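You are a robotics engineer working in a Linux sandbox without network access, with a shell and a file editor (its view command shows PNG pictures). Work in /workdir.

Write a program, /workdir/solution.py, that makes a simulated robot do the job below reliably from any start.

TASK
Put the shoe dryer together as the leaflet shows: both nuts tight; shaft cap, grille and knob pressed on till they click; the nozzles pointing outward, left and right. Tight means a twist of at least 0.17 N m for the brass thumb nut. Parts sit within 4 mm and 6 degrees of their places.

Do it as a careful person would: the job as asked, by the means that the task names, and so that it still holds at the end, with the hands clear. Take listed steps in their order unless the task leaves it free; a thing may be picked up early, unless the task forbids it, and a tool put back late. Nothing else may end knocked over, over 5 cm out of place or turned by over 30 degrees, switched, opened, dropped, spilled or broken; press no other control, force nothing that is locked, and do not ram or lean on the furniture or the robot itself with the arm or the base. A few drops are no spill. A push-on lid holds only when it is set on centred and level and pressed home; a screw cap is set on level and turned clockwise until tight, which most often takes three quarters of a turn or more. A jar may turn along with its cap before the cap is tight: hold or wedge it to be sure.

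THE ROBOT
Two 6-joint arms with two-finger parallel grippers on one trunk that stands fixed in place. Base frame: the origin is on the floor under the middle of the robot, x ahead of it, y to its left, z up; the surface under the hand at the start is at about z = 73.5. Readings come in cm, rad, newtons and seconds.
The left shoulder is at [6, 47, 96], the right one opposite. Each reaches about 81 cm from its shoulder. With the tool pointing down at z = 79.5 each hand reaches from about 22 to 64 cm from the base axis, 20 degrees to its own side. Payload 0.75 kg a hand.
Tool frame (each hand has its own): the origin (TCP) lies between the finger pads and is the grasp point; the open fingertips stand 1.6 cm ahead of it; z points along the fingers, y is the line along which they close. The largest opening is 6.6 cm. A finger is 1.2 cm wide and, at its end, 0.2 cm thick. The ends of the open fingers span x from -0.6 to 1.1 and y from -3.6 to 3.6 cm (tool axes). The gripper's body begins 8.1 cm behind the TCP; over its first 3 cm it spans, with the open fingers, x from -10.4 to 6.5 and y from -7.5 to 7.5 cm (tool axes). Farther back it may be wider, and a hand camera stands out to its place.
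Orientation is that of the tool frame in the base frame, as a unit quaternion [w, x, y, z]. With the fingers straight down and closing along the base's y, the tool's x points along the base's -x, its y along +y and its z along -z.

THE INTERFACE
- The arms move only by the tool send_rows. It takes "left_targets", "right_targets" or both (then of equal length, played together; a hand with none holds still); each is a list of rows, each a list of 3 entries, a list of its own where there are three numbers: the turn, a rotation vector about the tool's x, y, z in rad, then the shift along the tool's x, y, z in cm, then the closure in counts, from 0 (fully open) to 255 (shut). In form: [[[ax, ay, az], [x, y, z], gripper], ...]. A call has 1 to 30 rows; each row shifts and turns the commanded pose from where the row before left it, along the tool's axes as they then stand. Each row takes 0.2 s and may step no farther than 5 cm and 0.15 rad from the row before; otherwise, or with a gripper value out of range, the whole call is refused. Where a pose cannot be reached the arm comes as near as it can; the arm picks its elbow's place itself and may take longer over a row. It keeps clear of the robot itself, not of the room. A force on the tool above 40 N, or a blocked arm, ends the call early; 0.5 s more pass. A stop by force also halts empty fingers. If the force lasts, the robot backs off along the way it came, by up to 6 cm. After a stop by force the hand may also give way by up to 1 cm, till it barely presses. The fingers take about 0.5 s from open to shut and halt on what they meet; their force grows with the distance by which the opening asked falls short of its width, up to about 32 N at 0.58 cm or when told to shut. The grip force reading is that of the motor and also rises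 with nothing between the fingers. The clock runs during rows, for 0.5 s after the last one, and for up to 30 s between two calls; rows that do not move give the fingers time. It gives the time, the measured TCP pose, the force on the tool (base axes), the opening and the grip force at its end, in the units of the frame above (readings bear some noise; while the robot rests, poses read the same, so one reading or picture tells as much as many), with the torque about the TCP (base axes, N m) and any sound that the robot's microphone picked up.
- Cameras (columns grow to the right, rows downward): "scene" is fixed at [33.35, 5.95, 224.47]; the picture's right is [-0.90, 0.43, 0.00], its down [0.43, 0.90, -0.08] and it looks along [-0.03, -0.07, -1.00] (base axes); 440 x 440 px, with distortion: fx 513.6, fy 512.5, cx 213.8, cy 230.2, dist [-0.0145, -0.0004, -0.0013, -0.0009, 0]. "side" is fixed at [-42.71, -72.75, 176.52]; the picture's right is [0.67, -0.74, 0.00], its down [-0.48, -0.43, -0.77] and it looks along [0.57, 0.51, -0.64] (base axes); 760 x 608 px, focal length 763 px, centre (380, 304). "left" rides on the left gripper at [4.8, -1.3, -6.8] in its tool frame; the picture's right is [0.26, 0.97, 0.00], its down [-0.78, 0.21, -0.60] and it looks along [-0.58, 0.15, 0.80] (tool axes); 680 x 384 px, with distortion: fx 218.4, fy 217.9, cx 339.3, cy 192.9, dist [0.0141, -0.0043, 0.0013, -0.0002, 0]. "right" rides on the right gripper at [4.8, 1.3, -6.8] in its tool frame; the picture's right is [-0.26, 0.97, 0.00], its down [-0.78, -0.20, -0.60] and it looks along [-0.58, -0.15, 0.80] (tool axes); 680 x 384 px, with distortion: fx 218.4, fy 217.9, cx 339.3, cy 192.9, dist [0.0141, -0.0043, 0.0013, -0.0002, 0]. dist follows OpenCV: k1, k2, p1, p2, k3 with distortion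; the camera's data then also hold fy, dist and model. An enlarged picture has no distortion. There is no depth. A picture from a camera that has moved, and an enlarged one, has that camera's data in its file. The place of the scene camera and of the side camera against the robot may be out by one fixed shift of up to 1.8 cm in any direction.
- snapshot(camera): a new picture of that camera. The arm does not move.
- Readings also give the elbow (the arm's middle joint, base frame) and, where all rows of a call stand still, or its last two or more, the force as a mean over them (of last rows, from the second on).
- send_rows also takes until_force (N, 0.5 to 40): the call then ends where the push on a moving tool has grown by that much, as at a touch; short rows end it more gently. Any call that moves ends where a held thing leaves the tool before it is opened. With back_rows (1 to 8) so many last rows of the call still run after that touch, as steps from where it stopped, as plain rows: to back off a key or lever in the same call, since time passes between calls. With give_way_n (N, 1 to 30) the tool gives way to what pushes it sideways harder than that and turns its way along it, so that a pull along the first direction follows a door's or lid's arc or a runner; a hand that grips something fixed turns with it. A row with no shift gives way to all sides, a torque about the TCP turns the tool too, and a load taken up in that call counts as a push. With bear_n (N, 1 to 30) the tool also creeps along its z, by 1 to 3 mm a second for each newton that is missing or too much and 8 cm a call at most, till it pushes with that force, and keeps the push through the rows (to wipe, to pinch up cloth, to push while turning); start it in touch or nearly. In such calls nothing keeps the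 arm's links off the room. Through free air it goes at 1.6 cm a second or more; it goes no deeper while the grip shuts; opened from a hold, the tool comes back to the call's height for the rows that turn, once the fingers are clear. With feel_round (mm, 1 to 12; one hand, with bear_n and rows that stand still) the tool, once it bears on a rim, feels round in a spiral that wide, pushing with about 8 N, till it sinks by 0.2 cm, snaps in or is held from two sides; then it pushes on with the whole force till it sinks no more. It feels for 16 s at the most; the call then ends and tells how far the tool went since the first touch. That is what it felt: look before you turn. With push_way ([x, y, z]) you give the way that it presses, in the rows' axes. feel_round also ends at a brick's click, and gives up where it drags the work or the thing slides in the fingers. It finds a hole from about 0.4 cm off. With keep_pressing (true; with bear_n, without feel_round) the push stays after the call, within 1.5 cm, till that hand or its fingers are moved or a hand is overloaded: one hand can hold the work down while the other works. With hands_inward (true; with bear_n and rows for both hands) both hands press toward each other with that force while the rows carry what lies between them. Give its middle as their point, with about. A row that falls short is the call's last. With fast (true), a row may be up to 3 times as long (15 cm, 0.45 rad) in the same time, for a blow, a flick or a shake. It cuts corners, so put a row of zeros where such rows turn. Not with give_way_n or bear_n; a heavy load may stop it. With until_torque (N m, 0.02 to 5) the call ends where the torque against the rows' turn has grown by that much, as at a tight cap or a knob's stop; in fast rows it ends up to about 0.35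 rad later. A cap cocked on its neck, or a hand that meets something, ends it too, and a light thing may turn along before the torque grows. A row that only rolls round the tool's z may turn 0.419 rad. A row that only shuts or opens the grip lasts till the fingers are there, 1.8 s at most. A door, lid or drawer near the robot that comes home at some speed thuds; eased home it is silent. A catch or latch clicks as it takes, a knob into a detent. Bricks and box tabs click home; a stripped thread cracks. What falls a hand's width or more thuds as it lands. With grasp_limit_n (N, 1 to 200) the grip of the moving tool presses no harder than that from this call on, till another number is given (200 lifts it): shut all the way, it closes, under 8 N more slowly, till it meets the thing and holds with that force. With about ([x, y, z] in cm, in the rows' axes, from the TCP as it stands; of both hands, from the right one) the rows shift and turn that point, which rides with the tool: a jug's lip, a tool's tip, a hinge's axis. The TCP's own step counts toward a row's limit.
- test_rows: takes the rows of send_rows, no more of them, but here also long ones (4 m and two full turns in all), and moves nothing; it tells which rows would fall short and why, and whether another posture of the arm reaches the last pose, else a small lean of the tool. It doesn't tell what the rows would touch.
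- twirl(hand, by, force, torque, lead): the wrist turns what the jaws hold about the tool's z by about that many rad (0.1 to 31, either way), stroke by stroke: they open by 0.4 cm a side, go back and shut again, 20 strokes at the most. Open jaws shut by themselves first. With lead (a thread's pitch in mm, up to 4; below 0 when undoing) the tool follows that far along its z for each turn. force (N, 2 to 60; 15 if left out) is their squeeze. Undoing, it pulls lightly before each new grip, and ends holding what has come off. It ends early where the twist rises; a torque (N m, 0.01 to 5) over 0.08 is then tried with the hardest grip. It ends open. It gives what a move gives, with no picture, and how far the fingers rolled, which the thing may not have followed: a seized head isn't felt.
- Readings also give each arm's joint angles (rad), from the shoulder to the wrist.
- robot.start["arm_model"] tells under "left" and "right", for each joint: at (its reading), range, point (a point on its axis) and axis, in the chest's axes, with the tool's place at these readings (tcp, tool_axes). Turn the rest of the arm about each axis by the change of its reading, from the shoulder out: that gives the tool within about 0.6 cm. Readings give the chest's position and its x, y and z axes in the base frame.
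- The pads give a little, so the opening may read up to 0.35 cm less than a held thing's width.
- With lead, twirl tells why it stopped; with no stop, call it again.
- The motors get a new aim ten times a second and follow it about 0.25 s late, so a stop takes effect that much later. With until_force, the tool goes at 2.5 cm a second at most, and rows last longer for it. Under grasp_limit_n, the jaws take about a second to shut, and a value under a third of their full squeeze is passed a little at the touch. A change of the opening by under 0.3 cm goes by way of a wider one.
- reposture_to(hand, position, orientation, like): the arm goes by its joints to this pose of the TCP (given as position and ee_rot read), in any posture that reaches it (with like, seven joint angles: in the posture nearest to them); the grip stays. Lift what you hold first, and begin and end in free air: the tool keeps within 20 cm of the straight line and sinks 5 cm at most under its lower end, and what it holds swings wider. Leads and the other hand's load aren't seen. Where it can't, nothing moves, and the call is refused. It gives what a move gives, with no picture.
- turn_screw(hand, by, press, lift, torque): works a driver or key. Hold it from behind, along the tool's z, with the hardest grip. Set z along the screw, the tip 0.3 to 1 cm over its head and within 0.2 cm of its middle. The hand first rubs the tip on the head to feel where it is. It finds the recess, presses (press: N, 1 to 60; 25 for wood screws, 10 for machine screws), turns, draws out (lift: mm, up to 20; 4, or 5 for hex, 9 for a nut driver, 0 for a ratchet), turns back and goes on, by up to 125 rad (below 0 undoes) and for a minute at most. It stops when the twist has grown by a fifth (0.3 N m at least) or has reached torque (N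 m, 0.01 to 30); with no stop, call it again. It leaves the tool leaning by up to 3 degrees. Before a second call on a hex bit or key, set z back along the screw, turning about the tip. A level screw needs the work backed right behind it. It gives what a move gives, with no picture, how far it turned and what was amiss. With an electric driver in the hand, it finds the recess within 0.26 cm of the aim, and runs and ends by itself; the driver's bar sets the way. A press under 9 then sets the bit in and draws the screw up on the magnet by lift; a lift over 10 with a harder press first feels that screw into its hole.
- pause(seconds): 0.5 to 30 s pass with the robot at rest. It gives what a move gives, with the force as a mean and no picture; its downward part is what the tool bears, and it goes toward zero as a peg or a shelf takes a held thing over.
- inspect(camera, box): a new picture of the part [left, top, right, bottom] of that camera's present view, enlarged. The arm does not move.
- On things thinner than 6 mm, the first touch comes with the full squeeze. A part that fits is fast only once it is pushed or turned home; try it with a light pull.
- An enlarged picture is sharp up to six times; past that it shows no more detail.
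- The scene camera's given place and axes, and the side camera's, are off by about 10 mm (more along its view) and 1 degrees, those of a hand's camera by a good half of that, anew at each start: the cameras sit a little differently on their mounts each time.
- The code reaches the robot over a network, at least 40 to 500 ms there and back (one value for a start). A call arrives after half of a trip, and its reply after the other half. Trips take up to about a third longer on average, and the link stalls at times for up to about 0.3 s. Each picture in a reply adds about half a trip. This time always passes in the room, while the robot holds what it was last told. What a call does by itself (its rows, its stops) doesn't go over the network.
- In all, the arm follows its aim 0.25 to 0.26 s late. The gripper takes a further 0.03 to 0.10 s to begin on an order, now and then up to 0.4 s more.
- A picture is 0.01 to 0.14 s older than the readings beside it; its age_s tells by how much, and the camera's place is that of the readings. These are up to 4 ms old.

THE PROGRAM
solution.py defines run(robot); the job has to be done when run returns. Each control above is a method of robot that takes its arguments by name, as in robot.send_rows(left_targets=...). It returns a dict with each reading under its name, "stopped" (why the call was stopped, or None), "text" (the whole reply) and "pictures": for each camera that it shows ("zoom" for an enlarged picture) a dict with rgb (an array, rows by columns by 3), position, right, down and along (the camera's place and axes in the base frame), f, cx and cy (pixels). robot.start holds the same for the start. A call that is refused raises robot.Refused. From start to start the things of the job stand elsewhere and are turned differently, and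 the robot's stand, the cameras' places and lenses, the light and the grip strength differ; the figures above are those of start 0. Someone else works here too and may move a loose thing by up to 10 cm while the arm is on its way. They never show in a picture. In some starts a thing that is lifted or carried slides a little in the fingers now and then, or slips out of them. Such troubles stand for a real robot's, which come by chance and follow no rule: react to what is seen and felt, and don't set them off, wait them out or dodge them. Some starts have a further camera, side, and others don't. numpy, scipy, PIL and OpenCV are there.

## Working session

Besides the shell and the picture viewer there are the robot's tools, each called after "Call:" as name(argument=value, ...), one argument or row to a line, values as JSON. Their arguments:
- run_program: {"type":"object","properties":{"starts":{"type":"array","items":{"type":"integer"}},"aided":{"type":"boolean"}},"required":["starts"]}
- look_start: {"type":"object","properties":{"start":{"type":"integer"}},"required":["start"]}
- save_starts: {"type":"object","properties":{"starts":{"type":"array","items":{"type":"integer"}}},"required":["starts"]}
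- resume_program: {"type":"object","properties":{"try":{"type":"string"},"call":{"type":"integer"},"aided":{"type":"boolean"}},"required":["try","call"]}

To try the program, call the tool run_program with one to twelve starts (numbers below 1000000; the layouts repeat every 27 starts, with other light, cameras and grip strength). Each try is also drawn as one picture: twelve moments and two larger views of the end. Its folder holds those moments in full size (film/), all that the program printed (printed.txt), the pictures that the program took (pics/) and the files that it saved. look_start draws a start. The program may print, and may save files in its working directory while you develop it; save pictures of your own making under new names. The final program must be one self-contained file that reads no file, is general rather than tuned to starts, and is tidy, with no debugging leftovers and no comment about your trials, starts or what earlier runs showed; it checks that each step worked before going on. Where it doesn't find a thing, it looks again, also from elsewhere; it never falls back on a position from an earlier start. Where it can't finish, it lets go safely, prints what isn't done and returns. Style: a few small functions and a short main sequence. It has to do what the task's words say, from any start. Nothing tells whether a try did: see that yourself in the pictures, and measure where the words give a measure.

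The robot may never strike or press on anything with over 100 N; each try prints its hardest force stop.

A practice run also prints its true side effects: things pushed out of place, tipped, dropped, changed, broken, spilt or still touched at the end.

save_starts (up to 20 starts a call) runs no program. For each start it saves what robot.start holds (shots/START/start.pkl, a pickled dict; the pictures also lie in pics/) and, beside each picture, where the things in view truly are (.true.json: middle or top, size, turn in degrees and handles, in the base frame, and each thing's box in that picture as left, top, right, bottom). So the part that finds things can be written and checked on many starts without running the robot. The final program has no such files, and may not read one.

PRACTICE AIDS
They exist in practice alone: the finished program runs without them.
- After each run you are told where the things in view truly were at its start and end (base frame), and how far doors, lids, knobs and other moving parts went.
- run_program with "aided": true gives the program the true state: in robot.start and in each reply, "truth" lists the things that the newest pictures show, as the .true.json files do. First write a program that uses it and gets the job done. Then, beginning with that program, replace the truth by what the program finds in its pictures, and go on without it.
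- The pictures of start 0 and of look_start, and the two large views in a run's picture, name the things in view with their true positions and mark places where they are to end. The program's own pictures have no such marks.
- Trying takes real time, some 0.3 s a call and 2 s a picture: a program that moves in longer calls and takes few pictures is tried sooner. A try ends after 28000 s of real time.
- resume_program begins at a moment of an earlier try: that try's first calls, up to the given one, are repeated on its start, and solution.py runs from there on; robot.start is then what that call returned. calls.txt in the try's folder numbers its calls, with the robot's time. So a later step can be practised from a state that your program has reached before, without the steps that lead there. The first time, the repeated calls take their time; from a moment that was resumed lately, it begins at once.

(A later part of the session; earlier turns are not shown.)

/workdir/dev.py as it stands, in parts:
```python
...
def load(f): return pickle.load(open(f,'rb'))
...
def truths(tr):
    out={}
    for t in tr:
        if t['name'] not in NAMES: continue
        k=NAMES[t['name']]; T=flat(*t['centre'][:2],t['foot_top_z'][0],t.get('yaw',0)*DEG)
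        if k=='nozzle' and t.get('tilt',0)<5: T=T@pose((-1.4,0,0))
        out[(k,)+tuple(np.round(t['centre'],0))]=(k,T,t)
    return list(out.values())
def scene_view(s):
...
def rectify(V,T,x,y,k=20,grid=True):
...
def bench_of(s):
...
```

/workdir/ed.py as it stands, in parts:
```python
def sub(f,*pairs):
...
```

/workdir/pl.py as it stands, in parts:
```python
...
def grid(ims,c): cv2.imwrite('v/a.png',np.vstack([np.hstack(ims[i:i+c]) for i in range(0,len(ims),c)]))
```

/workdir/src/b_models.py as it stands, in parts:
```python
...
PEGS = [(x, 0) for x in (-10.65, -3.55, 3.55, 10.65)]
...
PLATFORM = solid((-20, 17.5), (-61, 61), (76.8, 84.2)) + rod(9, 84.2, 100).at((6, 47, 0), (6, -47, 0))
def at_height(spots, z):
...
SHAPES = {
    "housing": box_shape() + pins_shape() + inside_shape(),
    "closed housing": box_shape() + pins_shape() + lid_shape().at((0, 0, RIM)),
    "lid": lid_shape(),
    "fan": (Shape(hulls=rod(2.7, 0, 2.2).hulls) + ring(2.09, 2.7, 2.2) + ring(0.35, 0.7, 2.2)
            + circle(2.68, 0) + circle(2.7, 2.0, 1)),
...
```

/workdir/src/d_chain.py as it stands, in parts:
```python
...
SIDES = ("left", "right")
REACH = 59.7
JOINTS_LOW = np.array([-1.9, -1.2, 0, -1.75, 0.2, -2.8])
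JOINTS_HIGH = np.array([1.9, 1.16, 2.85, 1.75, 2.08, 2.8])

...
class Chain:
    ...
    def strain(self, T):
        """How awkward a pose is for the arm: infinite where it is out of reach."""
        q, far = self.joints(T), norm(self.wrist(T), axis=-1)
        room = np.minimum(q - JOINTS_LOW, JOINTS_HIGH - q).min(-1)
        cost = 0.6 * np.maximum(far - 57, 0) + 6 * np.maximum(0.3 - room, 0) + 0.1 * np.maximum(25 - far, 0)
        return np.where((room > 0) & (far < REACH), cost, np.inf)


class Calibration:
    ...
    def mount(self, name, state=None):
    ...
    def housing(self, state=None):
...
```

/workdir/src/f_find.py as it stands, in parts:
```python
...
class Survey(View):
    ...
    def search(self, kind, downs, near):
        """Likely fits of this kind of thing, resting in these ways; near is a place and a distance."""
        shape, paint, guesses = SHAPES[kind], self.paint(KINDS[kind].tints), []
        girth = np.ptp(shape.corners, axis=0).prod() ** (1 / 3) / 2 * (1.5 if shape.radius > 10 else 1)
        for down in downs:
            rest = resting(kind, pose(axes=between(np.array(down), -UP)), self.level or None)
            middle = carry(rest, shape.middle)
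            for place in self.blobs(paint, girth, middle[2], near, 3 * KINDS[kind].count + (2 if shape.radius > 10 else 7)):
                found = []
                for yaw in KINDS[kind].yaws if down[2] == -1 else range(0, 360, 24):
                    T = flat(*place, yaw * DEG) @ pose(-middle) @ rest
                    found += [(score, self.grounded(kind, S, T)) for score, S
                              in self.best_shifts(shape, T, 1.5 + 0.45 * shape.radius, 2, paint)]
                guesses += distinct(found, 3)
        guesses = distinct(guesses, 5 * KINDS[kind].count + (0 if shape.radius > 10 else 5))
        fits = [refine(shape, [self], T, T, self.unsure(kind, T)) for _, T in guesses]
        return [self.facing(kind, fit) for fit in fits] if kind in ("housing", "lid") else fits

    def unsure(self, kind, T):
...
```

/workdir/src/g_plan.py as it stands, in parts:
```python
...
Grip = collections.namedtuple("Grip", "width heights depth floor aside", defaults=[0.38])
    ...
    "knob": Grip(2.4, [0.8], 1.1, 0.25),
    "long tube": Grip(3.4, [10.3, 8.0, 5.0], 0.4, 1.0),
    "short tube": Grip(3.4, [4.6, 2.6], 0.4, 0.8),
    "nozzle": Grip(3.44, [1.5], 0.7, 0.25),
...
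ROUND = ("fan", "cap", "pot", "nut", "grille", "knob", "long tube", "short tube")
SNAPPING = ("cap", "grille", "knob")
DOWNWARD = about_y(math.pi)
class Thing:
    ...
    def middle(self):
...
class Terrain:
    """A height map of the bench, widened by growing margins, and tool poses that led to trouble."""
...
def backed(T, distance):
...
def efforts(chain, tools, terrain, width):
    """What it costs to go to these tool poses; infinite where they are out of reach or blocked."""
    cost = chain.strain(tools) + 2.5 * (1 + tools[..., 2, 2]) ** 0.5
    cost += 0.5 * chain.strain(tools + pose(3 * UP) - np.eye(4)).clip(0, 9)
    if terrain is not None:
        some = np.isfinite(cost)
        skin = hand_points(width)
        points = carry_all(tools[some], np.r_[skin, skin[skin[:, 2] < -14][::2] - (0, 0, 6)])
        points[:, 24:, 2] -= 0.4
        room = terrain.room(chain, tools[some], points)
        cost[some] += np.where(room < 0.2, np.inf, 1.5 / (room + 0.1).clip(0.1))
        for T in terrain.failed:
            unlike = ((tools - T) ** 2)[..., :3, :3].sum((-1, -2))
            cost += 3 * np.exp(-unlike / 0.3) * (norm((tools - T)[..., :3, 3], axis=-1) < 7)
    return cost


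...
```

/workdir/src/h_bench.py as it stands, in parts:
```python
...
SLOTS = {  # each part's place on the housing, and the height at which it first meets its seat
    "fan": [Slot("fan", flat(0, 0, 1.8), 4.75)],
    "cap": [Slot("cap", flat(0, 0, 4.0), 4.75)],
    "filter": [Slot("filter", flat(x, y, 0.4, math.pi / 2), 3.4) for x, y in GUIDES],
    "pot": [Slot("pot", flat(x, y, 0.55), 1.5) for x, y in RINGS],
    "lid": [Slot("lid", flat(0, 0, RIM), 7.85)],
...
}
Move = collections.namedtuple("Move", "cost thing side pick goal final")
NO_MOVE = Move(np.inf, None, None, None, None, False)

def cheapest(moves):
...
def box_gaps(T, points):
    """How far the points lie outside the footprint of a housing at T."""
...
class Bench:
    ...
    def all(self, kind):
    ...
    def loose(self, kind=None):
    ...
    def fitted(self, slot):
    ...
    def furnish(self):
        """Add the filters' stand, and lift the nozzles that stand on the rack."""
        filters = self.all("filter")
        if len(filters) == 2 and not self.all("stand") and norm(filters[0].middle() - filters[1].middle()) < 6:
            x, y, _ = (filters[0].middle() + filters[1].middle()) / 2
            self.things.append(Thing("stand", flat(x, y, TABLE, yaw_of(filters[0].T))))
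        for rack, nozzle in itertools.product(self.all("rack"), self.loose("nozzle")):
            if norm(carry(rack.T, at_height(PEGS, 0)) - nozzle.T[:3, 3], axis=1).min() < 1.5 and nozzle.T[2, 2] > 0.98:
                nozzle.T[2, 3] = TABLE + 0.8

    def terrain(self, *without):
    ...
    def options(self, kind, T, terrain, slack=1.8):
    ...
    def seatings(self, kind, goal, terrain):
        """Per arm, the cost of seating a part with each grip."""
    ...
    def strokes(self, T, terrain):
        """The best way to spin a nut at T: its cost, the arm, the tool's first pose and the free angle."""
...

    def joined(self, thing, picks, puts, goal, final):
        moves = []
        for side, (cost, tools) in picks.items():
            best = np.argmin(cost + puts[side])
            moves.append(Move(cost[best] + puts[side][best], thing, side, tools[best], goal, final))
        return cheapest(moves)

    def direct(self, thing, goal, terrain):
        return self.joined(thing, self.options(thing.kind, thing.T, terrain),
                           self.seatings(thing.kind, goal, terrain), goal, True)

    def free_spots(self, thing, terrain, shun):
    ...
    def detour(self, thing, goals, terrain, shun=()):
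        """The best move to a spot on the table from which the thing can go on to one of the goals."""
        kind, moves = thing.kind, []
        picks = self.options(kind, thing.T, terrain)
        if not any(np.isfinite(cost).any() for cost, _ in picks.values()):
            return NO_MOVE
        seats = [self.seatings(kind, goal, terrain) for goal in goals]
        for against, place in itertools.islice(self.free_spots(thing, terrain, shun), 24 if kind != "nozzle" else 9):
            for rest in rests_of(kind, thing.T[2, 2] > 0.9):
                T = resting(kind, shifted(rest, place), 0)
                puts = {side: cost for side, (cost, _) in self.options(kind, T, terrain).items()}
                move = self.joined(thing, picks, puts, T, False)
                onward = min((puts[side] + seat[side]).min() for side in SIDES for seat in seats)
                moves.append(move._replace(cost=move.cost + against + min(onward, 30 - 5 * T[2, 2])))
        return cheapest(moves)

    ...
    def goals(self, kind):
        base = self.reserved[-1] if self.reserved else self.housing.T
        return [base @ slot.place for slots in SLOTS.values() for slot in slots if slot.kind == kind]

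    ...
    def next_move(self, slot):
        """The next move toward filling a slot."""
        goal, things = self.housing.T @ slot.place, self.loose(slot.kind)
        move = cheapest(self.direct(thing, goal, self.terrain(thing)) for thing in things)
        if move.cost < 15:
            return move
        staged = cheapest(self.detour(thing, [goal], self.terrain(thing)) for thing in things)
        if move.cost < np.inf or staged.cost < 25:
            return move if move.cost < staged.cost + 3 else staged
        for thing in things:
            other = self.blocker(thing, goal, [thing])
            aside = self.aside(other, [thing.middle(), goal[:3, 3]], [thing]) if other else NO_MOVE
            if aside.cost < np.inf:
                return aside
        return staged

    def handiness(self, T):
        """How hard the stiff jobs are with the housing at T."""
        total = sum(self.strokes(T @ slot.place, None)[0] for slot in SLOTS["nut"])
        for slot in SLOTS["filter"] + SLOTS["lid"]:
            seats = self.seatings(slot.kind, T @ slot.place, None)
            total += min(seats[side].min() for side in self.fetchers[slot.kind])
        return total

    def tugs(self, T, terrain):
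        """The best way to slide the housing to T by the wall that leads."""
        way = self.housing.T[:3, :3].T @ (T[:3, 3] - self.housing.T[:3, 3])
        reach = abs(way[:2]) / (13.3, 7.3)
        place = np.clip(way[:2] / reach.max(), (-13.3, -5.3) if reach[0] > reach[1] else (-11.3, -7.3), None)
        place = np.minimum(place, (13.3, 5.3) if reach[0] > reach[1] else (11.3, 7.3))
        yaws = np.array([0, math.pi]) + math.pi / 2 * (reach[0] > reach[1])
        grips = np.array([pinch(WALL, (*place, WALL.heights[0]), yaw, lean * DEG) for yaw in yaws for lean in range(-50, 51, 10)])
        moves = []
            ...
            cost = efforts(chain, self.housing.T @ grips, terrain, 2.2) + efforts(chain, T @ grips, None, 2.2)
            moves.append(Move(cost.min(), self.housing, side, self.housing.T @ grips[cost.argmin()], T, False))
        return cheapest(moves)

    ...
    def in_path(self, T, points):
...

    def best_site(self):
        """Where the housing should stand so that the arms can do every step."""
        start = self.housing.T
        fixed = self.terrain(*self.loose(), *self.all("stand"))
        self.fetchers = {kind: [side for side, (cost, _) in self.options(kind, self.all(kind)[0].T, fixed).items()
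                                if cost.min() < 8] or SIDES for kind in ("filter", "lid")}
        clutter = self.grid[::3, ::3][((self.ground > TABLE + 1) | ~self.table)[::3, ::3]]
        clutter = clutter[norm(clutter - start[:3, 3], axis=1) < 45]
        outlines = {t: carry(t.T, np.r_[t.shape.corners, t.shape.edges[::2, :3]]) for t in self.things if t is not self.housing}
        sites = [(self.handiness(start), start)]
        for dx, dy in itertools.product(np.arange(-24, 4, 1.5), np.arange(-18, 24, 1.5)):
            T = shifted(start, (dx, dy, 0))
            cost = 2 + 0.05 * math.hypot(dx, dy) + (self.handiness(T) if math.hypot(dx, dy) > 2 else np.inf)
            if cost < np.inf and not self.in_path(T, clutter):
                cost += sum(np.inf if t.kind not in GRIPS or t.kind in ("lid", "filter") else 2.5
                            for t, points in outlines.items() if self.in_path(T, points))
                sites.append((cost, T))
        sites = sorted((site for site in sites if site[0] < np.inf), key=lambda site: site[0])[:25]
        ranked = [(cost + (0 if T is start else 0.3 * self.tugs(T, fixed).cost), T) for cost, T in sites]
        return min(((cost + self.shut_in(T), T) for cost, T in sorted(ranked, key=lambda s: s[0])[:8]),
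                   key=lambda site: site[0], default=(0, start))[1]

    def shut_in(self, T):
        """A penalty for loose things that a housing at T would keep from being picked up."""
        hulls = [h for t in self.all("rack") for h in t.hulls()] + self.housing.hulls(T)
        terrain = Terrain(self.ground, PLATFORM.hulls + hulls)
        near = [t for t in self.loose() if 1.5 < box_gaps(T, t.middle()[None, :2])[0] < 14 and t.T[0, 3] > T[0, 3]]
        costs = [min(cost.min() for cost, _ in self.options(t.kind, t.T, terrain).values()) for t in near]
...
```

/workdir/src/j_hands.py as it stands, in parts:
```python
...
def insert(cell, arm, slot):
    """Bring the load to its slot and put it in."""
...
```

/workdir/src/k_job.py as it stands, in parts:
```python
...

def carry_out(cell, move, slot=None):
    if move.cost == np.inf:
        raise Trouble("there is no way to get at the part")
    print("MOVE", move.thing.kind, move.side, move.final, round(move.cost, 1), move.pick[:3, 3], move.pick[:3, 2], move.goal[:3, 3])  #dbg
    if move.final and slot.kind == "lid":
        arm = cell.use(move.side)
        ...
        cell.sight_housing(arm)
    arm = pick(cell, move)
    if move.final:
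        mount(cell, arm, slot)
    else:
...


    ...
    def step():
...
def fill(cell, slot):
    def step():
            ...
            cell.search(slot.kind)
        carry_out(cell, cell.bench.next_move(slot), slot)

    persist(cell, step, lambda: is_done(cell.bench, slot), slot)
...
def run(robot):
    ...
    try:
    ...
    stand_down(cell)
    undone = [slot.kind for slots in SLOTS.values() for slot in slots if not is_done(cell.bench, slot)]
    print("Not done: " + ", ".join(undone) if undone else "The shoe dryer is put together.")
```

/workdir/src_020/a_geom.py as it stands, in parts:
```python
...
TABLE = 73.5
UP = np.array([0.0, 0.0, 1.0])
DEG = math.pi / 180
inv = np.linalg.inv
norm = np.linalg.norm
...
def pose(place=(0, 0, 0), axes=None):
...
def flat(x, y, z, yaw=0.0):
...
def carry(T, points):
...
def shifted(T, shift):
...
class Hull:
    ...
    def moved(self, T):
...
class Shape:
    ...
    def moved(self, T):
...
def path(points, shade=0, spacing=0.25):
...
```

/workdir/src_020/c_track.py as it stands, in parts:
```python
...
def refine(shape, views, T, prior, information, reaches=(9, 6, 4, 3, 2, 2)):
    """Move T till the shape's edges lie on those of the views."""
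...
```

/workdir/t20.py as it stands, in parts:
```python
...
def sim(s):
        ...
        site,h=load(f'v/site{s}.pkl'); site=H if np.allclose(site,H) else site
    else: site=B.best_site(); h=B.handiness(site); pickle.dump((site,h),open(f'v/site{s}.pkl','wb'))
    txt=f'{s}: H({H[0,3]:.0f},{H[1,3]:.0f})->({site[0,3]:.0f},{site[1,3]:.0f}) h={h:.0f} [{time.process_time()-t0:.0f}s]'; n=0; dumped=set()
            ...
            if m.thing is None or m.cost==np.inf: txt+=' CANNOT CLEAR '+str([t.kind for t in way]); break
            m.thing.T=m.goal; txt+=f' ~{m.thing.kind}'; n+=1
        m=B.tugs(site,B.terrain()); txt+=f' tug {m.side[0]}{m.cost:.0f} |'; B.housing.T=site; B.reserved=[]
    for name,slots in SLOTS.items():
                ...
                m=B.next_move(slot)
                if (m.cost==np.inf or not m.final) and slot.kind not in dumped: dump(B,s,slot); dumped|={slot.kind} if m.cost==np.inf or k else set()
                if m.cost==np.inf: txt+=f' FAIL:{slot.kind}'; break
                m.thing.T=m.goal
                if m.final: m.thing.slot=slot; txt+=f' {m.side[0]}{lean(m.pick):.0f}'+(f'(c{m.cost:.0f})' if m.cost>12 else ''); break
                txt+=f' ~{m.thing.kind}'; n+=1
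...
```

```bash
cd /workdir; rm -f v/a.png; cat > t23.py <<'E'
from dev import *
ims=[]
for s in map(int,sys.argv[1:]):
    d,m,V,tr=scene_view(s); B=bench_of(s)
    noz=[t for k,T,t in tr if k=='nozzle']
    print(s,'truth',[(np.round(t['centre'],1).tolist(),t.get('tilt',0),t['foot_top_z']) for t in noz])
    print('   found',[t.T[:3,3].round(1).tolist() for t in B.all('nozzle')], 'rack',[t.T[:3,3].round(1) for t in B.all('rack')])
    if s==16: print([ (k,t['centre']) for k,T,t in tr if 'tube' in k],[(t.kind,t.T[:3,3]) for t in B.things if 'tube' in t.kind])
    c=B.all('rack')[0].T[:3,3]
    im=rectify(V,flat(c[0],c[1],74.3,-math.pi/2),20,14,12,False); cv2.putText(im,str(s),(5,25),0,.9,(255,255,255),2); ims.append(im)
while len(ims)%3: ims.append(0*ims[0])
cv2.imwrite('v/a.png',np.vstack([np.hstack(ims[i:i+3]) for i in range(0,len(ims),3)]))
E
python t23.py 1 8 17 18 6 7 9 13 16
```

```text
1 truth [([29.8, -22.5, 77.1], 0, [73.5, 80.8]), ([39.8, -36.7, 77.1], 0, [73.5, 80.8]), ([48.3, -39.5, 77.9], 0, [74.3, 81.6]), ([46.9, -64.5, 75.0], 102, [72.6, 77.5])]
   found [[40.4, -37.9, 73.5], [30.8, -21.4, 73.4], [47.4, -39.1, 73.5], [43.2, -65.1, 75.7]] rack [array([ 48.9, -39.3,  73.5])]
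8 truth [([51.0, -20.9, 77.9], 0, [74.3, 81.6]), ([49.6, -27.8, 77.9], 0, [74.3, 81.6]), ([50.6, -37.7, 77.9], 0, [74.3, 81.6]), ([51.4, -49.0, 77.1], 0, [73.5, 80.8])]
   found [[51.1, -28.4, 74.3], [52.5, -21.5, 74.3], [50.4, -50.4, 73.5], [49.3, -38.4, 73.5]] rack [array([ 50.4, -31.7,  73.5])]
17 truth [([45.8, -15.0, 77.9], 0, [74.3, 81.6]), ([28.6, -10.0, 77.1], 0, [73.5, 80.8]), ([30.0, -19.2, 77.1], 0, [73.5, 80.8]), ([40.9, -38.6, 77.1], 0, [73.5, 80.8])]
   found [[45.9, -16.2, 73.4], [27.5, -10.6, 73.4], [31.4, -18.8, 73.4], [39.6, -37.7, 73.4]] rack [array([ 43. , -30.2,  73.5])]
18 truth [([47.1, -18.0, 77.9], 0, [74.3, 81.6]), ([42.6, -25.8, 77.1], 0, [73.5, 80.8]), ([48.1, -33.9, 77.9], 0, [74.3, 81.6]), ([54.0, -47.5, 77.1], 0, [73.5, 80.8])]
   found [[46.8, -34.7, 73.5], [41.6, -27.0, 73.4], [48.6, -18.3, 73.4], [54.9, -48.2, 73.5]] rack [array([ 48.1, -35.5,  73.5])]
6 truth [([34.5, -16.5, 77.1], 0, [73.5, 80.8]), ([43.2, -23.3, 77.9], 0, [74.3, 81.6]), ([34.8, -40.2, 77.1], 0, [73.5, 80.8]), ([56.3, -42.9, 77.1], 0, [73.5, 80.8])]
   found [[35.1, -38.6, 73.4], [36.2, -16.5, 73.5], [42.2, -21.9, 73.6], [57.4, -43.4, 73.5]] rack [array([ 44.2, -27.1,  73.5])]
7 truth [([59.2, -16.3, 77.1], 0, [73.5, 80.8]), ([69.9, -16.5, 77.1], 0, [73.5, 80.8]), ([44.5, -35.1, 77.9], 0, [74.3, 81.6]), ([63.6, -37.2, 77.1], 0, [73.5, 80.8])]
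   found [[71.5, -17.1, 73.5], [58.8, -17.5, 73.4], [65.6, -37.9, 73.6], [43.4, -35.3, 73.5]] rack [array([ 43.7, -28.7,  73.5])]
9 truth [([37.6, -24.0, 77.1], 0, [73.5, 80.8]), ([33.8, -31.4, 77.1], 0, [73.5, 80.8]), ([43.5, -35.2, 77.9], 0, [74.3, 81.6]), ([58.1, -45.9, 75.0], 102, [72.6, 77.5])]
   found [[35.5, -31.0, 73.4], [45.1, -34.3, 73.4], [36.6, -22.2, 73.5], [58.2, -41.2, 75.9]] rack [array([ 43.7, -33.3,  73.5])]
13 truth [([57.4, -15.9, 75.0], 102, [72.6, 77.5]), ([29.6, -13.4, 77.1], 0, [73.5, 80.8]), ([31.4, -33.6, 77.1], 0, [73.5, 80.8]), ([35.5, -35.3, 75.8], 155, [71.0, 80.6])]
   found [[28.2, -13.1, 73.5], [35.5, -32.6, 78.9], [32.1, -35.1, 73.5], [59.2, -19.6, 75.8]] rack [array([ 42.9, -21.9,  73.5])]
16 truth [([38.7, -13.4, 77.1], 0, [73.5, 80.8]), ([64.6, -23.4, 75.0], 102, [72.6, 77.5]), ([40.3, -22.5, 77.1], 0, [73.5, 80.8]), ([33.2, -25.0, 77.1], 0, [73.5, 80.8])]
   found [[33.4, -23.1, 73.4], [37.5, -13.1, 73.4], [41.2, -20.9, 73.4], [66.7, -19.9, 76.1]] rack [array([ 49.1, -16.6,  73.5])]
[('long tube', [72.3, -7.6, 80.6]), ('long tube', [49.6, -34.8, 80.6]), ('short tube', [42.4, 0.3, 77.6]), ('short tube', [62.2, -12.4, 77.6])] [('long tube', array([ 49.29, -34.06,  73.5 ])), ('long tube', array([71.84, -7.35, 73.5 ])), ('short tube', array([42.43,  0.44, 73.5 ])), ('short tube', array([ 61.86, -12.01,  73.5 ]))]
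```

View /workdir/v/a.png

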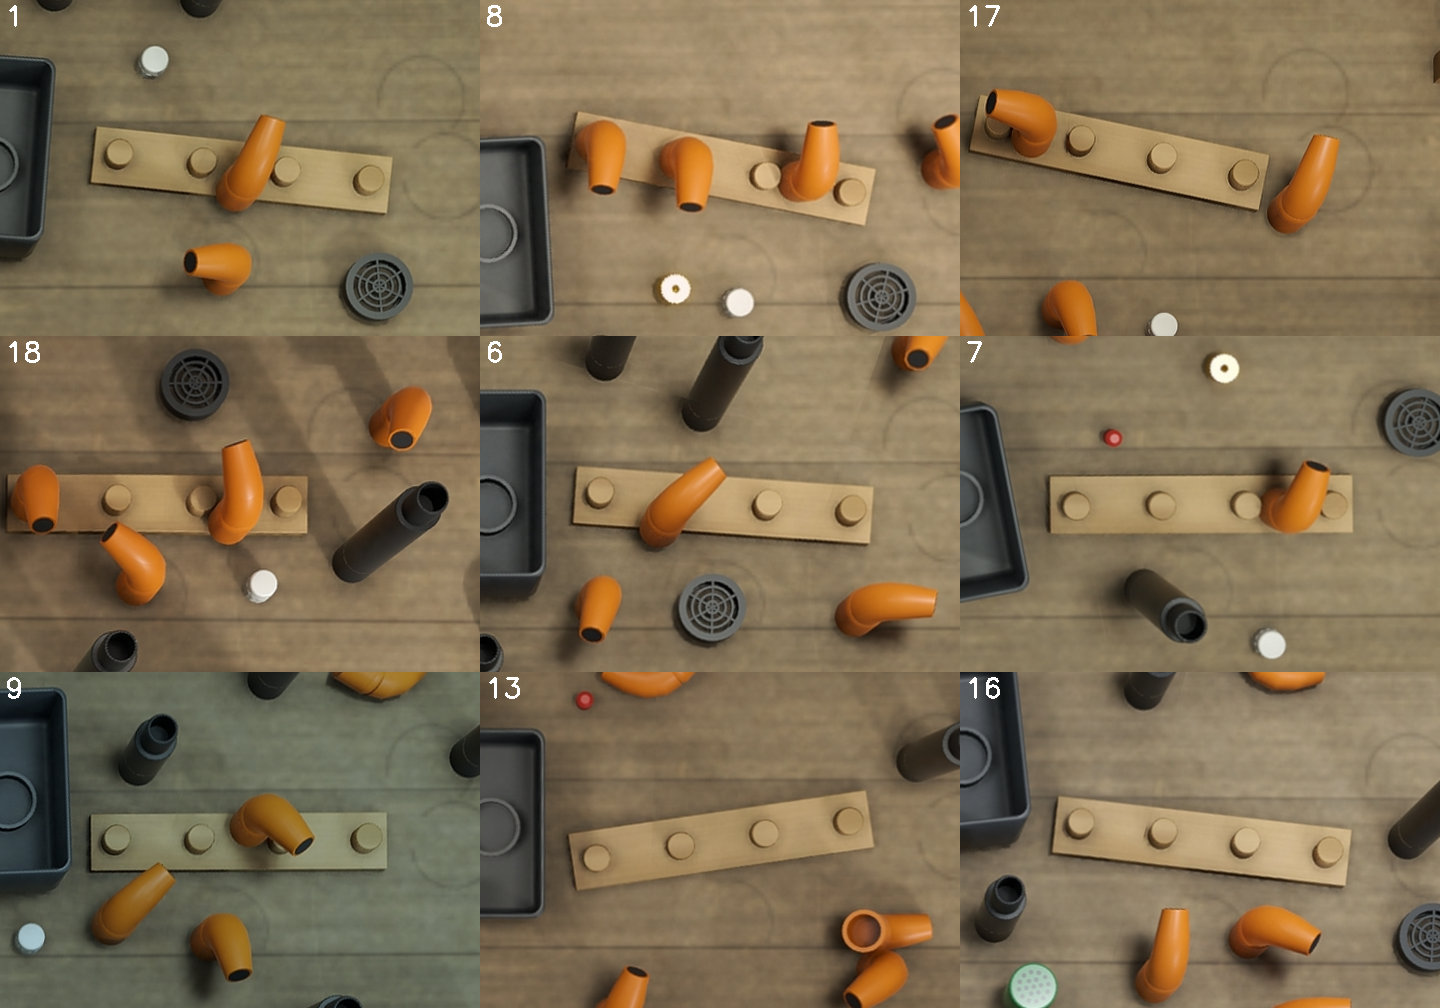

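```bash
cd /workdir; cat > t22.py <<'E'
from dev import *
th,g,tb,am,cp=load('v/things16.pkl')
for k in ('at','range','axis'): print(k,np.array(am['right'][k]).round(3).tolist())
B=bench_of(16); c=B.chains['right']; print(c.upper,c.lower,c.hand,c.bend,c.shoulder)
# farthest things over all layouts
for s in range(27):
    B=bench_of(s); out=[]
    for t in B.loose():
        d=min(norm(t.T[:2,3]-c.shoulder[:2]) for c in B.chains.values())
        o=B.options(t.kind,t.T,Terrain(B.ground*0+TABLE-.1,PLATFORM.hulls)) if d>66 else None
        if o: out.append('%s(%.0f,%.0f)d%.0f c%.0f'%(t.kind,*t.T[:2,3],d,min(v[0].min() for v in o.values())))
    print(s,*out)
E
python t22.py; grep -n "" t18.py
```

```text
at [0.919, 0.359, 0.0, 1.264, 0.001, 1.533, 0.918]
range [[-3.054, 3.054], [-1.815, 1.222], [0.0, 0.0], [0.035, 3.107], [-3.054, 3.054], [-1.833, 2.199], [-3.054, 3.054]]
axis [[0.0, 0.0, 1.0], [-0.795, 0.607, 0.0], [0.0, 0.0, 0.0], [-0.795, 0.607, 0.0], [0.606, 0.794, -0.052], [-0.795, 0.607, 0.001], [-0.009, -0.011, -1.0]]
30.58883129509854 29.998223280721145 19.98191432270692 0.19610272080282964 [  6.   -47.    96.01]
0
1 long tube(70,-29)d67 c2 short tube(73,-45)d67 c2
2 long tube(67,-11)d71 c3 fan(58,2)d69 c3
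3
4
5 cap(59,5)d67 c3
6 short tube(56,1)d68 c3
7 nozzle(72,-17)d72 cinf short tube(69,-25)d67 c2 short tube(59,0)d70 c3
8 short tube(73,-23)d71 c4 short tube(60,-6)d68 c3
9
10 long tube(61,0)d72 c3 short tube(72,-16)d73 c5 knob(61,-8)d67 c3
11 short tube(65,-15)d68 c3 cap(63,-5)d71 c4
12 long tube(71,-22)d70 c2 fan(62,4)d70 c4 nut(62,-8)d68 c3
13 short tube(55,2)d66 c2 grille(67,-16)d68 c3
14 long tube(73,-43)d67 c2 pot(61,-10)d66 c2
15 nozzle(70,-30)d66 c3 short tube(71,-21)d70 c3
16 long tube(72,-7)d77 cinf nozzle(67,-20)d67 c2
17 long tube(65,-13)d68 c2 nut(56,3)d66 c3
18 short tube(74,-22)d72 c4
19 nut(56,-3)d67 c3
20 long tube(73,-25)d70 c3 nut(56,-1)d68 c3
21 short tube(70,-25)d68 c3
22
23 short tube(61,-6)d69 c3 nut(58,4)d68 c3 nut(62,11)d66 c3
24 short tube(77,-36)d72 c4
25 long tube(73,-48)d67 c2 short tube(72,-24)d70 c3
26 short tube(67,-19)d67 c2
1:from dev import *
2:import io,contextlib
3:for s in map(int,sys.argv[1:]):
4:    d=survey(s); m=merge(d['tiles']); tr=truths(d['truth']); cal=Calibration(d['start'])
5:    V=Survey(m,campose(m),PLATFORM.hulls); buf=io.StringIO()
6:    with contextlib.redirect_stdout(buf):
7:        fix=[T for k,T,t in tr if k=='housing'][0]@inv(V.take('housing',1)[0])
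8:        V=Survey(m,fix@campose(m),PLATFORM.hulls); V.edge=V.table_edge(); B=Bench(cal.chains)
9:        for kind in KINDS:
10:            B.things+=[Thing(kind,T) for T in V.take(kind,KINDS[kind].count)]
11:            if kind=='lid': V.claim_backdrop()
12:    B.furnish(); V.claim([h for t in B.all('stand') for h in t.hulls()])
13:    ground,table=V.clutter(B.grid)
14:    pickle.dump(([(t.kind,t.T) for t in B.things],ground,table,d['start']['arm_model'],d['start']['chest position']),open(f'v/things{s}.pkl','wb'))
15:    print(s,len(B.things),[l.split()[-5] if 0 else ' '.join(l.split()[1:3]) for l in buf.getvalue().splitlines() if l.split()[1] in('nut','knob','rack')],[k for k in KINDS if len(B.all(k))<KINDS[k].count],flush=True)
```

```bash
cd /workdir; cat ed.py; cat > /tmp/e1.py <<'E'
import sys; sys.path.insert(0,'/workdir')
from ed import sub
sub('src/f_find.py','''        fits = [refine(shape, [self], T, T, self.unsure(kind, T)) for _, T in guesses]
''','''        slips = (0, -7.1, 7.1) if kind == "rack" else [0]
        fits = [refine(shape, [self], T, T, self.unsure(kind, T)) for _, S in guesses for x in slips for T in [S @ flat(x, 0, 0)]]
''')
sub('src/d_chain.py','''REACH = 59.7
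JOINTS_LOW = np.array([-1.9, -1.2, 0, -1.75, 0.2, -2.8])
JOINTS_HIGH = np.array([1.9, 1.16, 2.85, 1.75, 2.08, 2.8])''','''REACH = 59.9
JOINTS_LOW = np.array([-1.9, -1.2, 0, -2.0, 0.18, -2.85])
JOINTS_HIGH = np.array([1.9, 1.205, 2.85, 2.0, 2.08, 2.85])''',
'''        cost = 0.6 * np.maximum(far - 57, 0) + 6 * np.maximum(0.3 - room, 0) + 0.1 * np.maximum(25 - far, 0)
''','''        cost = 0.6 * np.maximum(far - 57, 0) + 0.1 * np.maximum(25 - far, 0)
        cost += 6 * np.maximum(0.3 - room, 0) + 60 * np.maximum(0.05 - room, 0)
''')
sub('src/g_plan.py','"long tube": Grip(3.4, [10.3, 8.0, 5.0], 0.4, 1.0),','"long tube": Grip(3.4, [10.3, 8.0, 5.0, 11.6], 0.6, 1.0),',
'"short tube": Grip(3.4, [4.6, 2.6], 0.4, 0.8),','"short tube": Grip(3.4, [4.6, 2.6, 5.6], 0.6, 0.8),',
'''    cost += 0.5 * chain.strain(tools + pose(3 * UP) - np.eye(4)).clip(0, 9)
''','''    cost += 0.4 * (chain.strain(tools + pose(3 * UP) - np.eye(4)).clip(0, 9) + chain.strain(backed(tools, 5)).clip(0, 9))
''')
sub('src/h_bench.py','"cost thing side pick goal final")\nNO_MOVE = Move(np.inf, None, None, None, None, False)','"cost thing side pick goal slot")\nNO_MOVE = Move(np.inf, None, None, None, None, None)',
'''"""Add the filters' stand, and lift the nozzles that stand on the rack."""''','''"""Add the filters' stand, and lift what stands on the rack."""''',
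'''        for rack, nozzle in itertools.product(self.all("rack"), self.loose("nozzle")):
            if norm(carry(rack.T, at_height(PEGS, 0)) - nozzle.T[:3, 3], axis=1).min() < 1.5 and nozzle.T[2, 2] > 0.98:
                nozzle.T[2, 3] = TABLE + 0.8
''','''        for rack, thing in itertools.product(self.all("rack"), self.loose()):
            if (abs(carry(inv(rack.T), thing.T[:3, 3])) < (12.9, 2.7, 2)).all() and thing.T[2, 2] > 0.98:
                thing.T[2, 3] = TABLE + 0.8
''',
'def joined(self, thing, picks, puts, goal, final):','def joined(self, thing, picks, puts, goal, slot=None):',
'tools[best], goal, final))','tools[best], goal, slot))',
'''    def direct(self, thing, goal, terrain):
        return self.joined(thing, self.options(thing.kind, thing.T, terrain),
                           self.seatings(thing.kind, goal, terrain), goal, True)
''','''    def direct(self, thing, slot):
        goal, terrain = self.housing.T @ slot.place, self.terrain(thing)
        return self.joined(thing, self.options(thing.kind, thing.T, terrain),
                           self.seatings(thing.kind, goal, terrain), goal, slot)

    def relay(self, thing, slot):
        """The best move to a free seat, in any turn, from which the thing can go on to the slot."""
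        kind, terrain, moves = thing.kind, self.terrain(thing), []
        picks, seats = self.options(kind, thing.T, terrain), self.seatings(kind, self.housing.T @ slot.place, terrain)
        for other, yaw in itertools.product(ALL_SLOTS, range(0, 360, 45) if kind == "nozzle" else [0]):
            if other.kind == kind and not self.fitted(other):
                stop = other._replace(place=other.place @ flat(0, 0, 0, yaw * DEG))
                puts = self.seatings(kind, self.housing.T @ stop.place, terrain)
                move = self.joined(thing, picks, puts, self.housing.T @ stop.place, stop)
                moves.append(move._replace(cost=move.cost + min((puts[side] + seats[side]).min() for side in SIDES)))
        return cheapest(moves)
''',
'''Move = collections''','''ALL_SLOTS = [slot for slots in SLOTS.values() for slot in slots]
Move = collections''',
'move = self.joined(thing, picks, puts, T, False)','move = self.joined(thing, picks, puts, T)',
'''                moves.append(move._replace(cost=move.cost + against + min(onward, 30 - 5 * T[2, 2])))
''','''                moves.append(move._replace(cost=move.cost + against + min(onward, 30 - 5 * T[2, 2]) + TIPPY.get(kind, 0)))
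''',
'''[base @ slot.place for slots in SLOTS.values() for slot in slots if slot.kind == kind]''','''[base @ slot.place for slot in ALL_SLOTS if slot.kind == kind]''',
'''        move = cheapest(self.direct(thing, goal, self.terrain(thing)) for thing in things)
        if move.cost < 15:
            return move
        staged = cheapest(self.detour(thing, [goal], self.terrain(thing)) for thing in things)
        if move.cost < np.inf or staged.cost < 25:
''','''        move = cheapest(self.direct(thing, slot) for thing in things)
        if move.cost < 16:
            return move
        staged = cheapest(self.relay(thing, slot) for thing in things)
        if staged.cost > (30 if slot.kind in TIPPY else 0):
            staged = cheapest([staged] + [self.detour(thing, [goal], self.terrain(thing)) for thing in things])
        if move.cost < np.inf or staged.cost < 25 or staged.slot and staged.cost < np.inf:
''',
'self.housing.T @ grips[cost.argmin()], T, False))','self.housing.T @ grips[cost.argmin()], T, None))',
)
s=open('src/h_bench.py').read()
a=s.index('    def handiness'); b=s.index('    def tugs')
s=s[:a]+'''    def toil(self, T, picks):
        """About what the whole job costs with the housing at T, given the costs of picking each thing up."""
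        total = sum(min(self.strokes(T @ slot.place, None)[0], 60) for slot in SLOTS["nut"])
        for slot in ALL_SLOTS:
            seats = self.seatings(slot.kind, T @ slot.place, None)
            direct = [(picks[thing][side][0] + seats[side]).min() for thing in self.loose(slot.kind) for side in SIDES]
            staged = min(seats[side].min() for side in SIDES) + (30 if slot.kind == "lid" else 12)
            total += 0.5 * min(*direct, staged, 100)
        return total

'''+s[b:]
a=s.index('    def best_site')
s=s[:a]+'''    def best_site(self):
        """Where the housing should stand so that the arms can do every step."""
        start, fixed = self.housing.T, self.terrain(*self.loose(), *self.all("stand"))
        clear = self.terrain(self.housing, *self.loose(), *self.all("stand"))
        picks = {thing: self.options(thing.kind, thing.T, clear) for thing in self.loose()}
        clutter = self.grid[::3, ::3][((self.ground > TABLE + 1) | ~self.table)[::3, ::3]]
        clutter = clutter[norm(clutter - start[:3, 3], axis=1) < 45]
        outlines = {t: carry(t.T, np.r_[t.shape.corners, t.shape.edges[::2, :3]]) for t in self.things if t is not self.housing}
        sites = []
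        for dx, dy in itertools.product(np.arange(-24, 4, 2), np.arange(-18, 24, 2)):
            T = shifted(start, (dx, dy, 0))
            way = [t for t, points in outlines.items() if self.in_path(T, points)]
            if math.hypot(dx, dy) > 3 and all(t.kind in ROUND + ("nozzle",) for t in way) and not self.in_path(T, clutter):
                cost = 1 + 0.05 * math.hypot(dx, dy) + 2.5 * len(way) + 0.3 * self.tugs(T, fixed).cost
                sites += [(cost + self.toil(T, picks), T)] if cost < np.inf else []
        sites = sorted(sites, key=lambda site: site[0])[:14] + [(self.toil(start, picks), start)]
        return min(sites, key=lambda site: site[0] + self.shut_in(site[1]))[1]

    def shut_in(self, T):
        """A penalty for loose things that the closed housing at T would keep from being picked up."""
        hulls = [h for t in self.all("rack") for h in t.hulls()] + [h.moved(T) for h in SHAPES["closed housing"].hulls]
        terrain = Terrain(self.ground, PLATFORM.hulls + hulls)
        near = [t for t in self.loose() if t.kind != "filter" and box_gaps(T, t.middle()[None, :2])[0] < 16
                and not self.in_path(T, carry(t.T, t.shape.corners))]
        costs = [min(cost.min() for cost, _ in self.options(t.kind, t.T, terrain).values()) for t in near]
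        return sum(np.clip(cost - 5, 0, 40) for cost in costs)
'''
open('src/h_bench.py','w').write(s)
sub('src/g_plan.py','SNAPPING = ','TIPPY = {"filter": 15, "nozzle": 3}\nSNAPPING = ')
sub('src/k_job.py','def carry_out(cell, move, slot=None):','def carry_out(cell, move):',
'move.side, move.final, round','move.side, bool(move.slot), round',
'if move.final and slot.kind == "lid":','if move.slot and move.slot.kind == "lid":',
'''    if move.final:
        mount(cell, arm, slot)''','''    if move.slot:
        mount(cell, arm, move.slot)''',
'''        carry_out(cell, cell.bench.next_move(slot), slot)
''','''        move = cell.bench.next_move(slot)
        carry_out(cell, move)
        if move.slot is not slot:
            move.thing.slot = None
''',
'[slot.kind for slots in SLOTS.values() for slot in slots if not is_done','[slot.kind for slot in ALL_SLOTS if not is_done')
sub('t20.py','h=B.handiness(site);','h=0;',"not m.final)","m.slot is not slot)","if m.final:","if m.slot is slot:","txt+=f' ~{m.thing.kind}'; n+=1\n            else","txt+=f' {\"^\" if m.slot else \"~\"}{m.thing.kind}'; n+=1\n            else")
E
python /tmp/e1.py; rm v/fail*; (python t18.py 0 1 2 3 4 5 6 7 8 9 10 11 12 13 > t18a.log 2>&1 &); python t18.py 14 15 16 17 18 19 20 21 22 23 24 25 26 > t18b.log 2>&1; sleep 20; cat t18?.log
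```

```text
def sub(f,*pairs):
    s=open(f).read()
    for a,b in zip(pairs[::2],pairs[1::2]):
        assert s.count(a)==1,(f,a,s.count(a)); s=s.replace(a,b)
    open(f,'w').write(s)
0 22 ['nut 0.8', 'nut 0.76', 'knob 0.63', 'rack 0.19'] []
1 22 ['nut 0.76', 'nut 0.74', 'knob 0.58', 'rack 0.47'] []
2 22 ['nut 0.82', 'nut 0.79', 'knob 0.81', 'rack 0.64'] []
3 22 ['nut 0.79', 'nut 0.78', 'knob 0.66', 'rack 0.46'] []
4 22 ['nut 0.84', 'nut 0.75', 'knob 0.7', 'rack 0.61'] []
5 22 ['nut 0.83', 'nut 0.7', 'knob 0.69', 'rack 0.28'] []
6 22 ['nut 0.75', 'nut 0.7', 'knob 0.55', 'rack 0.45'] []
7 22 ['nut 0.87', 'nut 0.73', 'knob 0.65', 'rack 0.56'] []
8 22 ['nut 0.75', 'nut 0.66', 'knob 0.64', 'rack 0.31'] []
9 22 ['nut 0.76', 'nut 0.72', 'knob 0.57', 'rack 0.45'] []
10 22 ['nut 0.76', 'nut 0.73', 'knob 0.64', 'rack 0.42'] []
11 22 ['nut 0.8', 'nut 0.78', 'knob 0.75', 'rack 0.56'] []
12 20 ['nut 0.69', 'knob 0.57'] ['nut', 'rack']
13 22 ['nut 0.82', 'nut 0.82', 'knob 0.73', 'rack 0.56'] []
14 22 ['nut 0.78', 'nut 0.72', 'knob 0.46', 'rack 0.44'] []
15 22 ['nut 0.74', 'nut 0.64', 'knob 0.67', 'rack 0.35'] []
16 22 ['nut 0.75', 'nut 0.72', 'knob 0.54', 'rack 0.44'] []
17 22 ['nut 0.74', 'nut 0.74', 'knob 0.48', 'rack 0.37'] []
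18 22 ['nut 0.83', 'nut 0.78', 'knob 0.68', 'rack 0.36'] []
19 22 ['nut 0.75', 'nut 0.72', 'knob 0.77', 'rack 0.59'] []
20 22 ['nut 0.79', 'nut 0.73', 'knob 0.69', 'rack 0.43'] []
21 22 ['nut 0.85', 'nut 0.78', 'knob 0.64', 'rack 0.46'] []
22 22 ['nut 0.72', 'nut 0.62', 'knob 0.36', 'rack 0.3'] []
23 22 ['nut 0.7', 'nut 0.64', 'knob 0.75', 'rack 0.36'] []
24 22 ['nut 0.81', 'nut 0.75', 'knob 0.61', 'rack 0.29'] []
25 22 ['nut 0.77', 'nut 0.76', 'knob 0.7', 'rack 0.46'] []
26 22 ['nut 0.74', 'nut 0.67', 'knob 0.69', 'rack 0.6'] []
```

```bash
cd /workdir; rm -f v/a.png; cat > t23.py <<'E'
from dev import *
ims=[]
for s in map(int,sys.argv[1:]):
    d,m,V,tr=scene_view(s); B=bench_of(s)
    R=B.all('rack'); c=R[0].T[:3,3] if R else np.array([45,-30,0]); F=flat(c[0],c[1],74.3,-math.pi/2)
    im=rectify(V,F,20,10,7,False); cv2.putText(im,str(s),(5,20),0,.6,(255,255,255),2)
    for r in R:
        p=carry(inv(F)@r.T,[(12.6,2.4,0),(-12.6,2.4,0),(-12.6,-2.4,0),(12.6,-2.4,0)]); cv2.polylines(im,[np.c_[(p[:,0]+20)*7,(10-p[:,1])*7].astype('i4')],True,(255,255,0))
    ims.append(im)
while len(ims)%5: ims.append(0*ims[0])
cv2.imwrite('v/a.png',np.vstack([np.hstack(ims[i:i+5]) for i in range(0,len(ims),5)]))
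E
python t23.py $(seq 0 26) & 
(python t20.py 1 2 3 6 7 8 9 10 11 12 13 0 4 5 > v/t20a.log 2>&1 &) ; wait; (python t20.py 14 15 16 17 18 21 23 25 19 20 22 24 26 > v/t20b.log 2>&1 &); sleep 480; cat v/t20?.log
```

```text
1: H(50,-9)->(40,-11) h=0 [8s] ~pot ~fan ~nozzle tug r4 | r0 r7 ~filter r22 ~filter r22 r7 r22 l30 r0[2,5.4] l22[2,5.4] r0 r15 r15 r22 r37 r30 r22 r22 r46 FAIL:nozzle extra=5 31s
2: H(44,6)->(36,4) h=0 [17s] ~pot ~grille tug l6 | l30(c15) l0 l0 l0 l0 l15 l0 l0[2,5.4] l0[2,5.4] r15 l0 r44 r37 r44 r15 r30 ^nozzle l15 r14 r1 extra=3 31s
3: H(53,2)->(43,4) h=0 [11s] ~nut ~fan ~cap tug l4 | l0 l22 l15 ~filter r15 l0 l30 l7 l7[5,5.4] r7[2,5.4] r22 r30 r44 r22 r22 r0 ^nozzle l0 r31(c12) r42 r16 extra=5 35s
6: H(44,2)->(36,4) h=0 [16s] ~short tube ~pot ~fan tug l6 | l0 l15 l0 l0 l0 l15 l0 r22[2,5.4] l30[2,5.4] r7 r7 r44 r30 r7 l37 r36 r48 r4 ^nozzle l37 extra=4 35s
7: H(43,1)->(33,3) h=0 [15s] tug l3 | l0 r0 l0 l0 l0 l15 l0 r15[2,5.4] l30[2,5.4] r0 r0 r37 r30 r0 l44 r38 r44 r49 FAIL:nozzle extra=0 22s
8: H(45,-3)->(37,-1) h=0 [10s] ~fan ~cap tug r3 | r0 l7 l0 l15 l0 l30 l15 r7[6,5.4] r0[2,5.4] r0 r0 r30 r37 r0 r44 r43 r22 r2 r36 extra=2 22s
9: H(46,-5)->(32,-1) h=0 [13s] ~fan ~pot ~nut ~knob tug r3 | r0 l0 l0 l15 l0 r0 l0 r0[3,5.4] r7[2,5.4] r15 r15 r22 r15 r0 r0 r29 r32 r4 r48 extra=4 34s
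10: H(49,3)->(37,7) h=0 [14s] ~pot ~pot ~fan tug l3 | l7 r15 l7 l0 l0 r0 l0 l0[2,5.4] r7[2,5.4] r15 r44 r57 r37 l50 r57 r49 ^nozzle l22 r16 FAIL:nozzle extra=4 27s
11: H(49,-8)->(43,-10) h=0 [5s] ~nut ~fan ~nozzle ~nozzle tug r4 | r0 r44 ~filter r7 ~filter r7 l15 ~pot r7 l30 r0[2,5.4] r0[2,5.4] r0 r15 r22 r7 r0 r37 r5 r30 r0 r32 extra=7 27s
12: H(45,2)->(45,2) h=0 [6s] FAIL:fan l15 l0 l22 l0 l30 l0 r30[inf,0.0] none:nut l15 l15 r57 r44 r44 r0 r50(c14) r45 ^nozzle r15 r15 extra=1 11s
13: H(44,6)->(38,8) h=0 [10s] ~nut ~fan tug l3 | l0 r30 l0 l0 l0 l7 l0 l0[2,5.4] l7[2,5.4] r37 r22 r65 l30 r7 r0 l22 ^nozzle l30 FAIL:nozzle r38 extra=3 26s
0: H(42,-5)->(34,-3) h=0 [7s] ~knob ~nut ~fan tug r3 | r0 l15 l15 l0 l0 l22 l0 l15[2,5.4] l30[2,5.4] r0 r0 r22 r15 r0 r30 r15 r29 r3 r12 extra=3 23s
4: H(39,-9)->(39,-9) h=0 [7s] l22 l30 ^filter ^filter FAIL:filter FAIL:filter r0 l22 l22 r0[2,5.4] r7[2,5.4] r0 r7 r15 r0 r22 r0 r15 r2 r7 r13 extra=2 15s
5: H(46,-2)->(36,-6) h=0 [22s] ~short tube ~nut ~knob ~fan tug r4 | r0 l37 l0 ~filter r22 l0 l30 l7 r0[2,5.4] ~short tube r30[2,5.4] r0 r0 r22 r7 r0 r0 r8 r41 r3 r16 extra=6 52s
14: H(48,-10)->(46,-14) h=0 [12s] tug r3 | r0 l50 ~filter r0 ~filter r0 r15 r22 l37(c12) r0[3,5.4] r15[2,5.4] r0 ~nozzle r22 r22 r0 r30 r0 r8 r21 r36 ^nozzle r30 extra=4 28s
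15: H(50,-2)->(46,-4) h=0 [7s] ~fan tug r3 | l30 r7 l15 ~filter r0 l7 r0 l22 l37[inf,0.0] r7[2,5.4] r7 r30 r37 r22 r44 r0 r48 r8 r32 r4 extra=2 18s
16: H(55,12)->(45,14) h=0 [10s] ~short tube ~cap ~fan tug l3 | l0 l0 l0 l0 l0 l15 l0 l0[2,5.4] l15[2,5.4] r44 r30 ~long tube l0 l0 r57(c13) r30 l33 ^nozzle l22 r36 ^nozzle l57 extra=6 42s
17: H(44,6)->(36,4) h=0 [13s] ~short tube ~nozzle ~grille tug l6 | l0 l7 l0 l0 l0 l15 l0 r22[2,5.4] l30[2,5.4] l7 r0 r44 r37 r37 r7 r37 r46(c12) r0 r2 extra=3 31s
18: H(54,1)->(36,-5) h=0 [15s] ~pot ~cap ~nut ~pot ~nut CANNOT CLEAR ['nozzle'] tug r5 | l15 r0 l0 ~filter r30 l0 r7 l7 r0[2,5.4] l22[2,5.4] r0 r7 r7 r30 r0 r50 r21 r15 r2 FAIL:nozzle extra=6 54s
21: H(54,-3)->(54,-3) h=0 [5s] r30 r30 l37 ~filter r15 l22 ~pot r15 l37 r37[inf,0.0] r15[10,5.4] r30 r7 r65 r44 r22 r37 ^nozzle l57 r42 r36 r23 extra=3 12s
23: H(44,7)->(40,9) h=0 [7s] ~pot tug l3 | l0 l0 l0 l0 l0 r7 l0 l37[2,5.4] l30[2,5.4] r30 r30 l44 r50 r15 r37 r53 ^nozzle l7 r21 r39 extra=2 13s
25: H(59,-9)->(41,-1) h=0 [9s] ~nut ~nut ~fan ~cap tug r5 | l15 r7 l0 l22 l0 r0 l7 r22[13,5.4] r0[2,5.4] r7 r0 r37 r22 r37 r44 r45 r22 r2 r35 extra=4 33s
19: H(39,6)->(39,6) h=0 [8s] l0 r22 l7 l15 l22 l22 l0 l0[2,5.4] ~short tube r30[2,5.4] r22 l0 r57 r44 r7 r0 r56 r43 r14 r25(c13) extra=1 20s
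20: H(43,3)->(33,1) h=0 [8s] ~cap ~fan tug l5 | l0 r0 l0 l7 l0 l30 l0 r7[3,5.4] l37[2,5.4] r0 r37 r30 r22 r44 r30 r38 r21 r1 ^nozzle r15 extra=3 20s
22: H(46,-8)->(38,-6) h=0 [19s] ~fan tug r3 | r0 l22 l15 ~filter r7 r15 l7 l7 l7[3,5.4] r7[2,5.4] r0 r22 r15 r7 r0 r0 r26 r3 r9 r6 extra=2 29s
24: H(49,-7)->(35,-3) h=0 [11s] ~pot ~nut ~fan ~short tube tug r5 | l7 l7 l0 l15 l0 r0 l0 r0[2,5.4] r15[2,5.4] r0 r7 r22 r15 r0 r50 r15 r32 r14 r3 extra=4 39s
26: H(50,-4)->(42,-2) h=0 [10s] ~short tube tug r3 | l15 l15 l22 l15 l30 l22 l0 r22[3,5.4] r0[2,5.4] r7 r30 l22 r22 r30 r0 r37 r29 r2 r32 extra=1 19s
```

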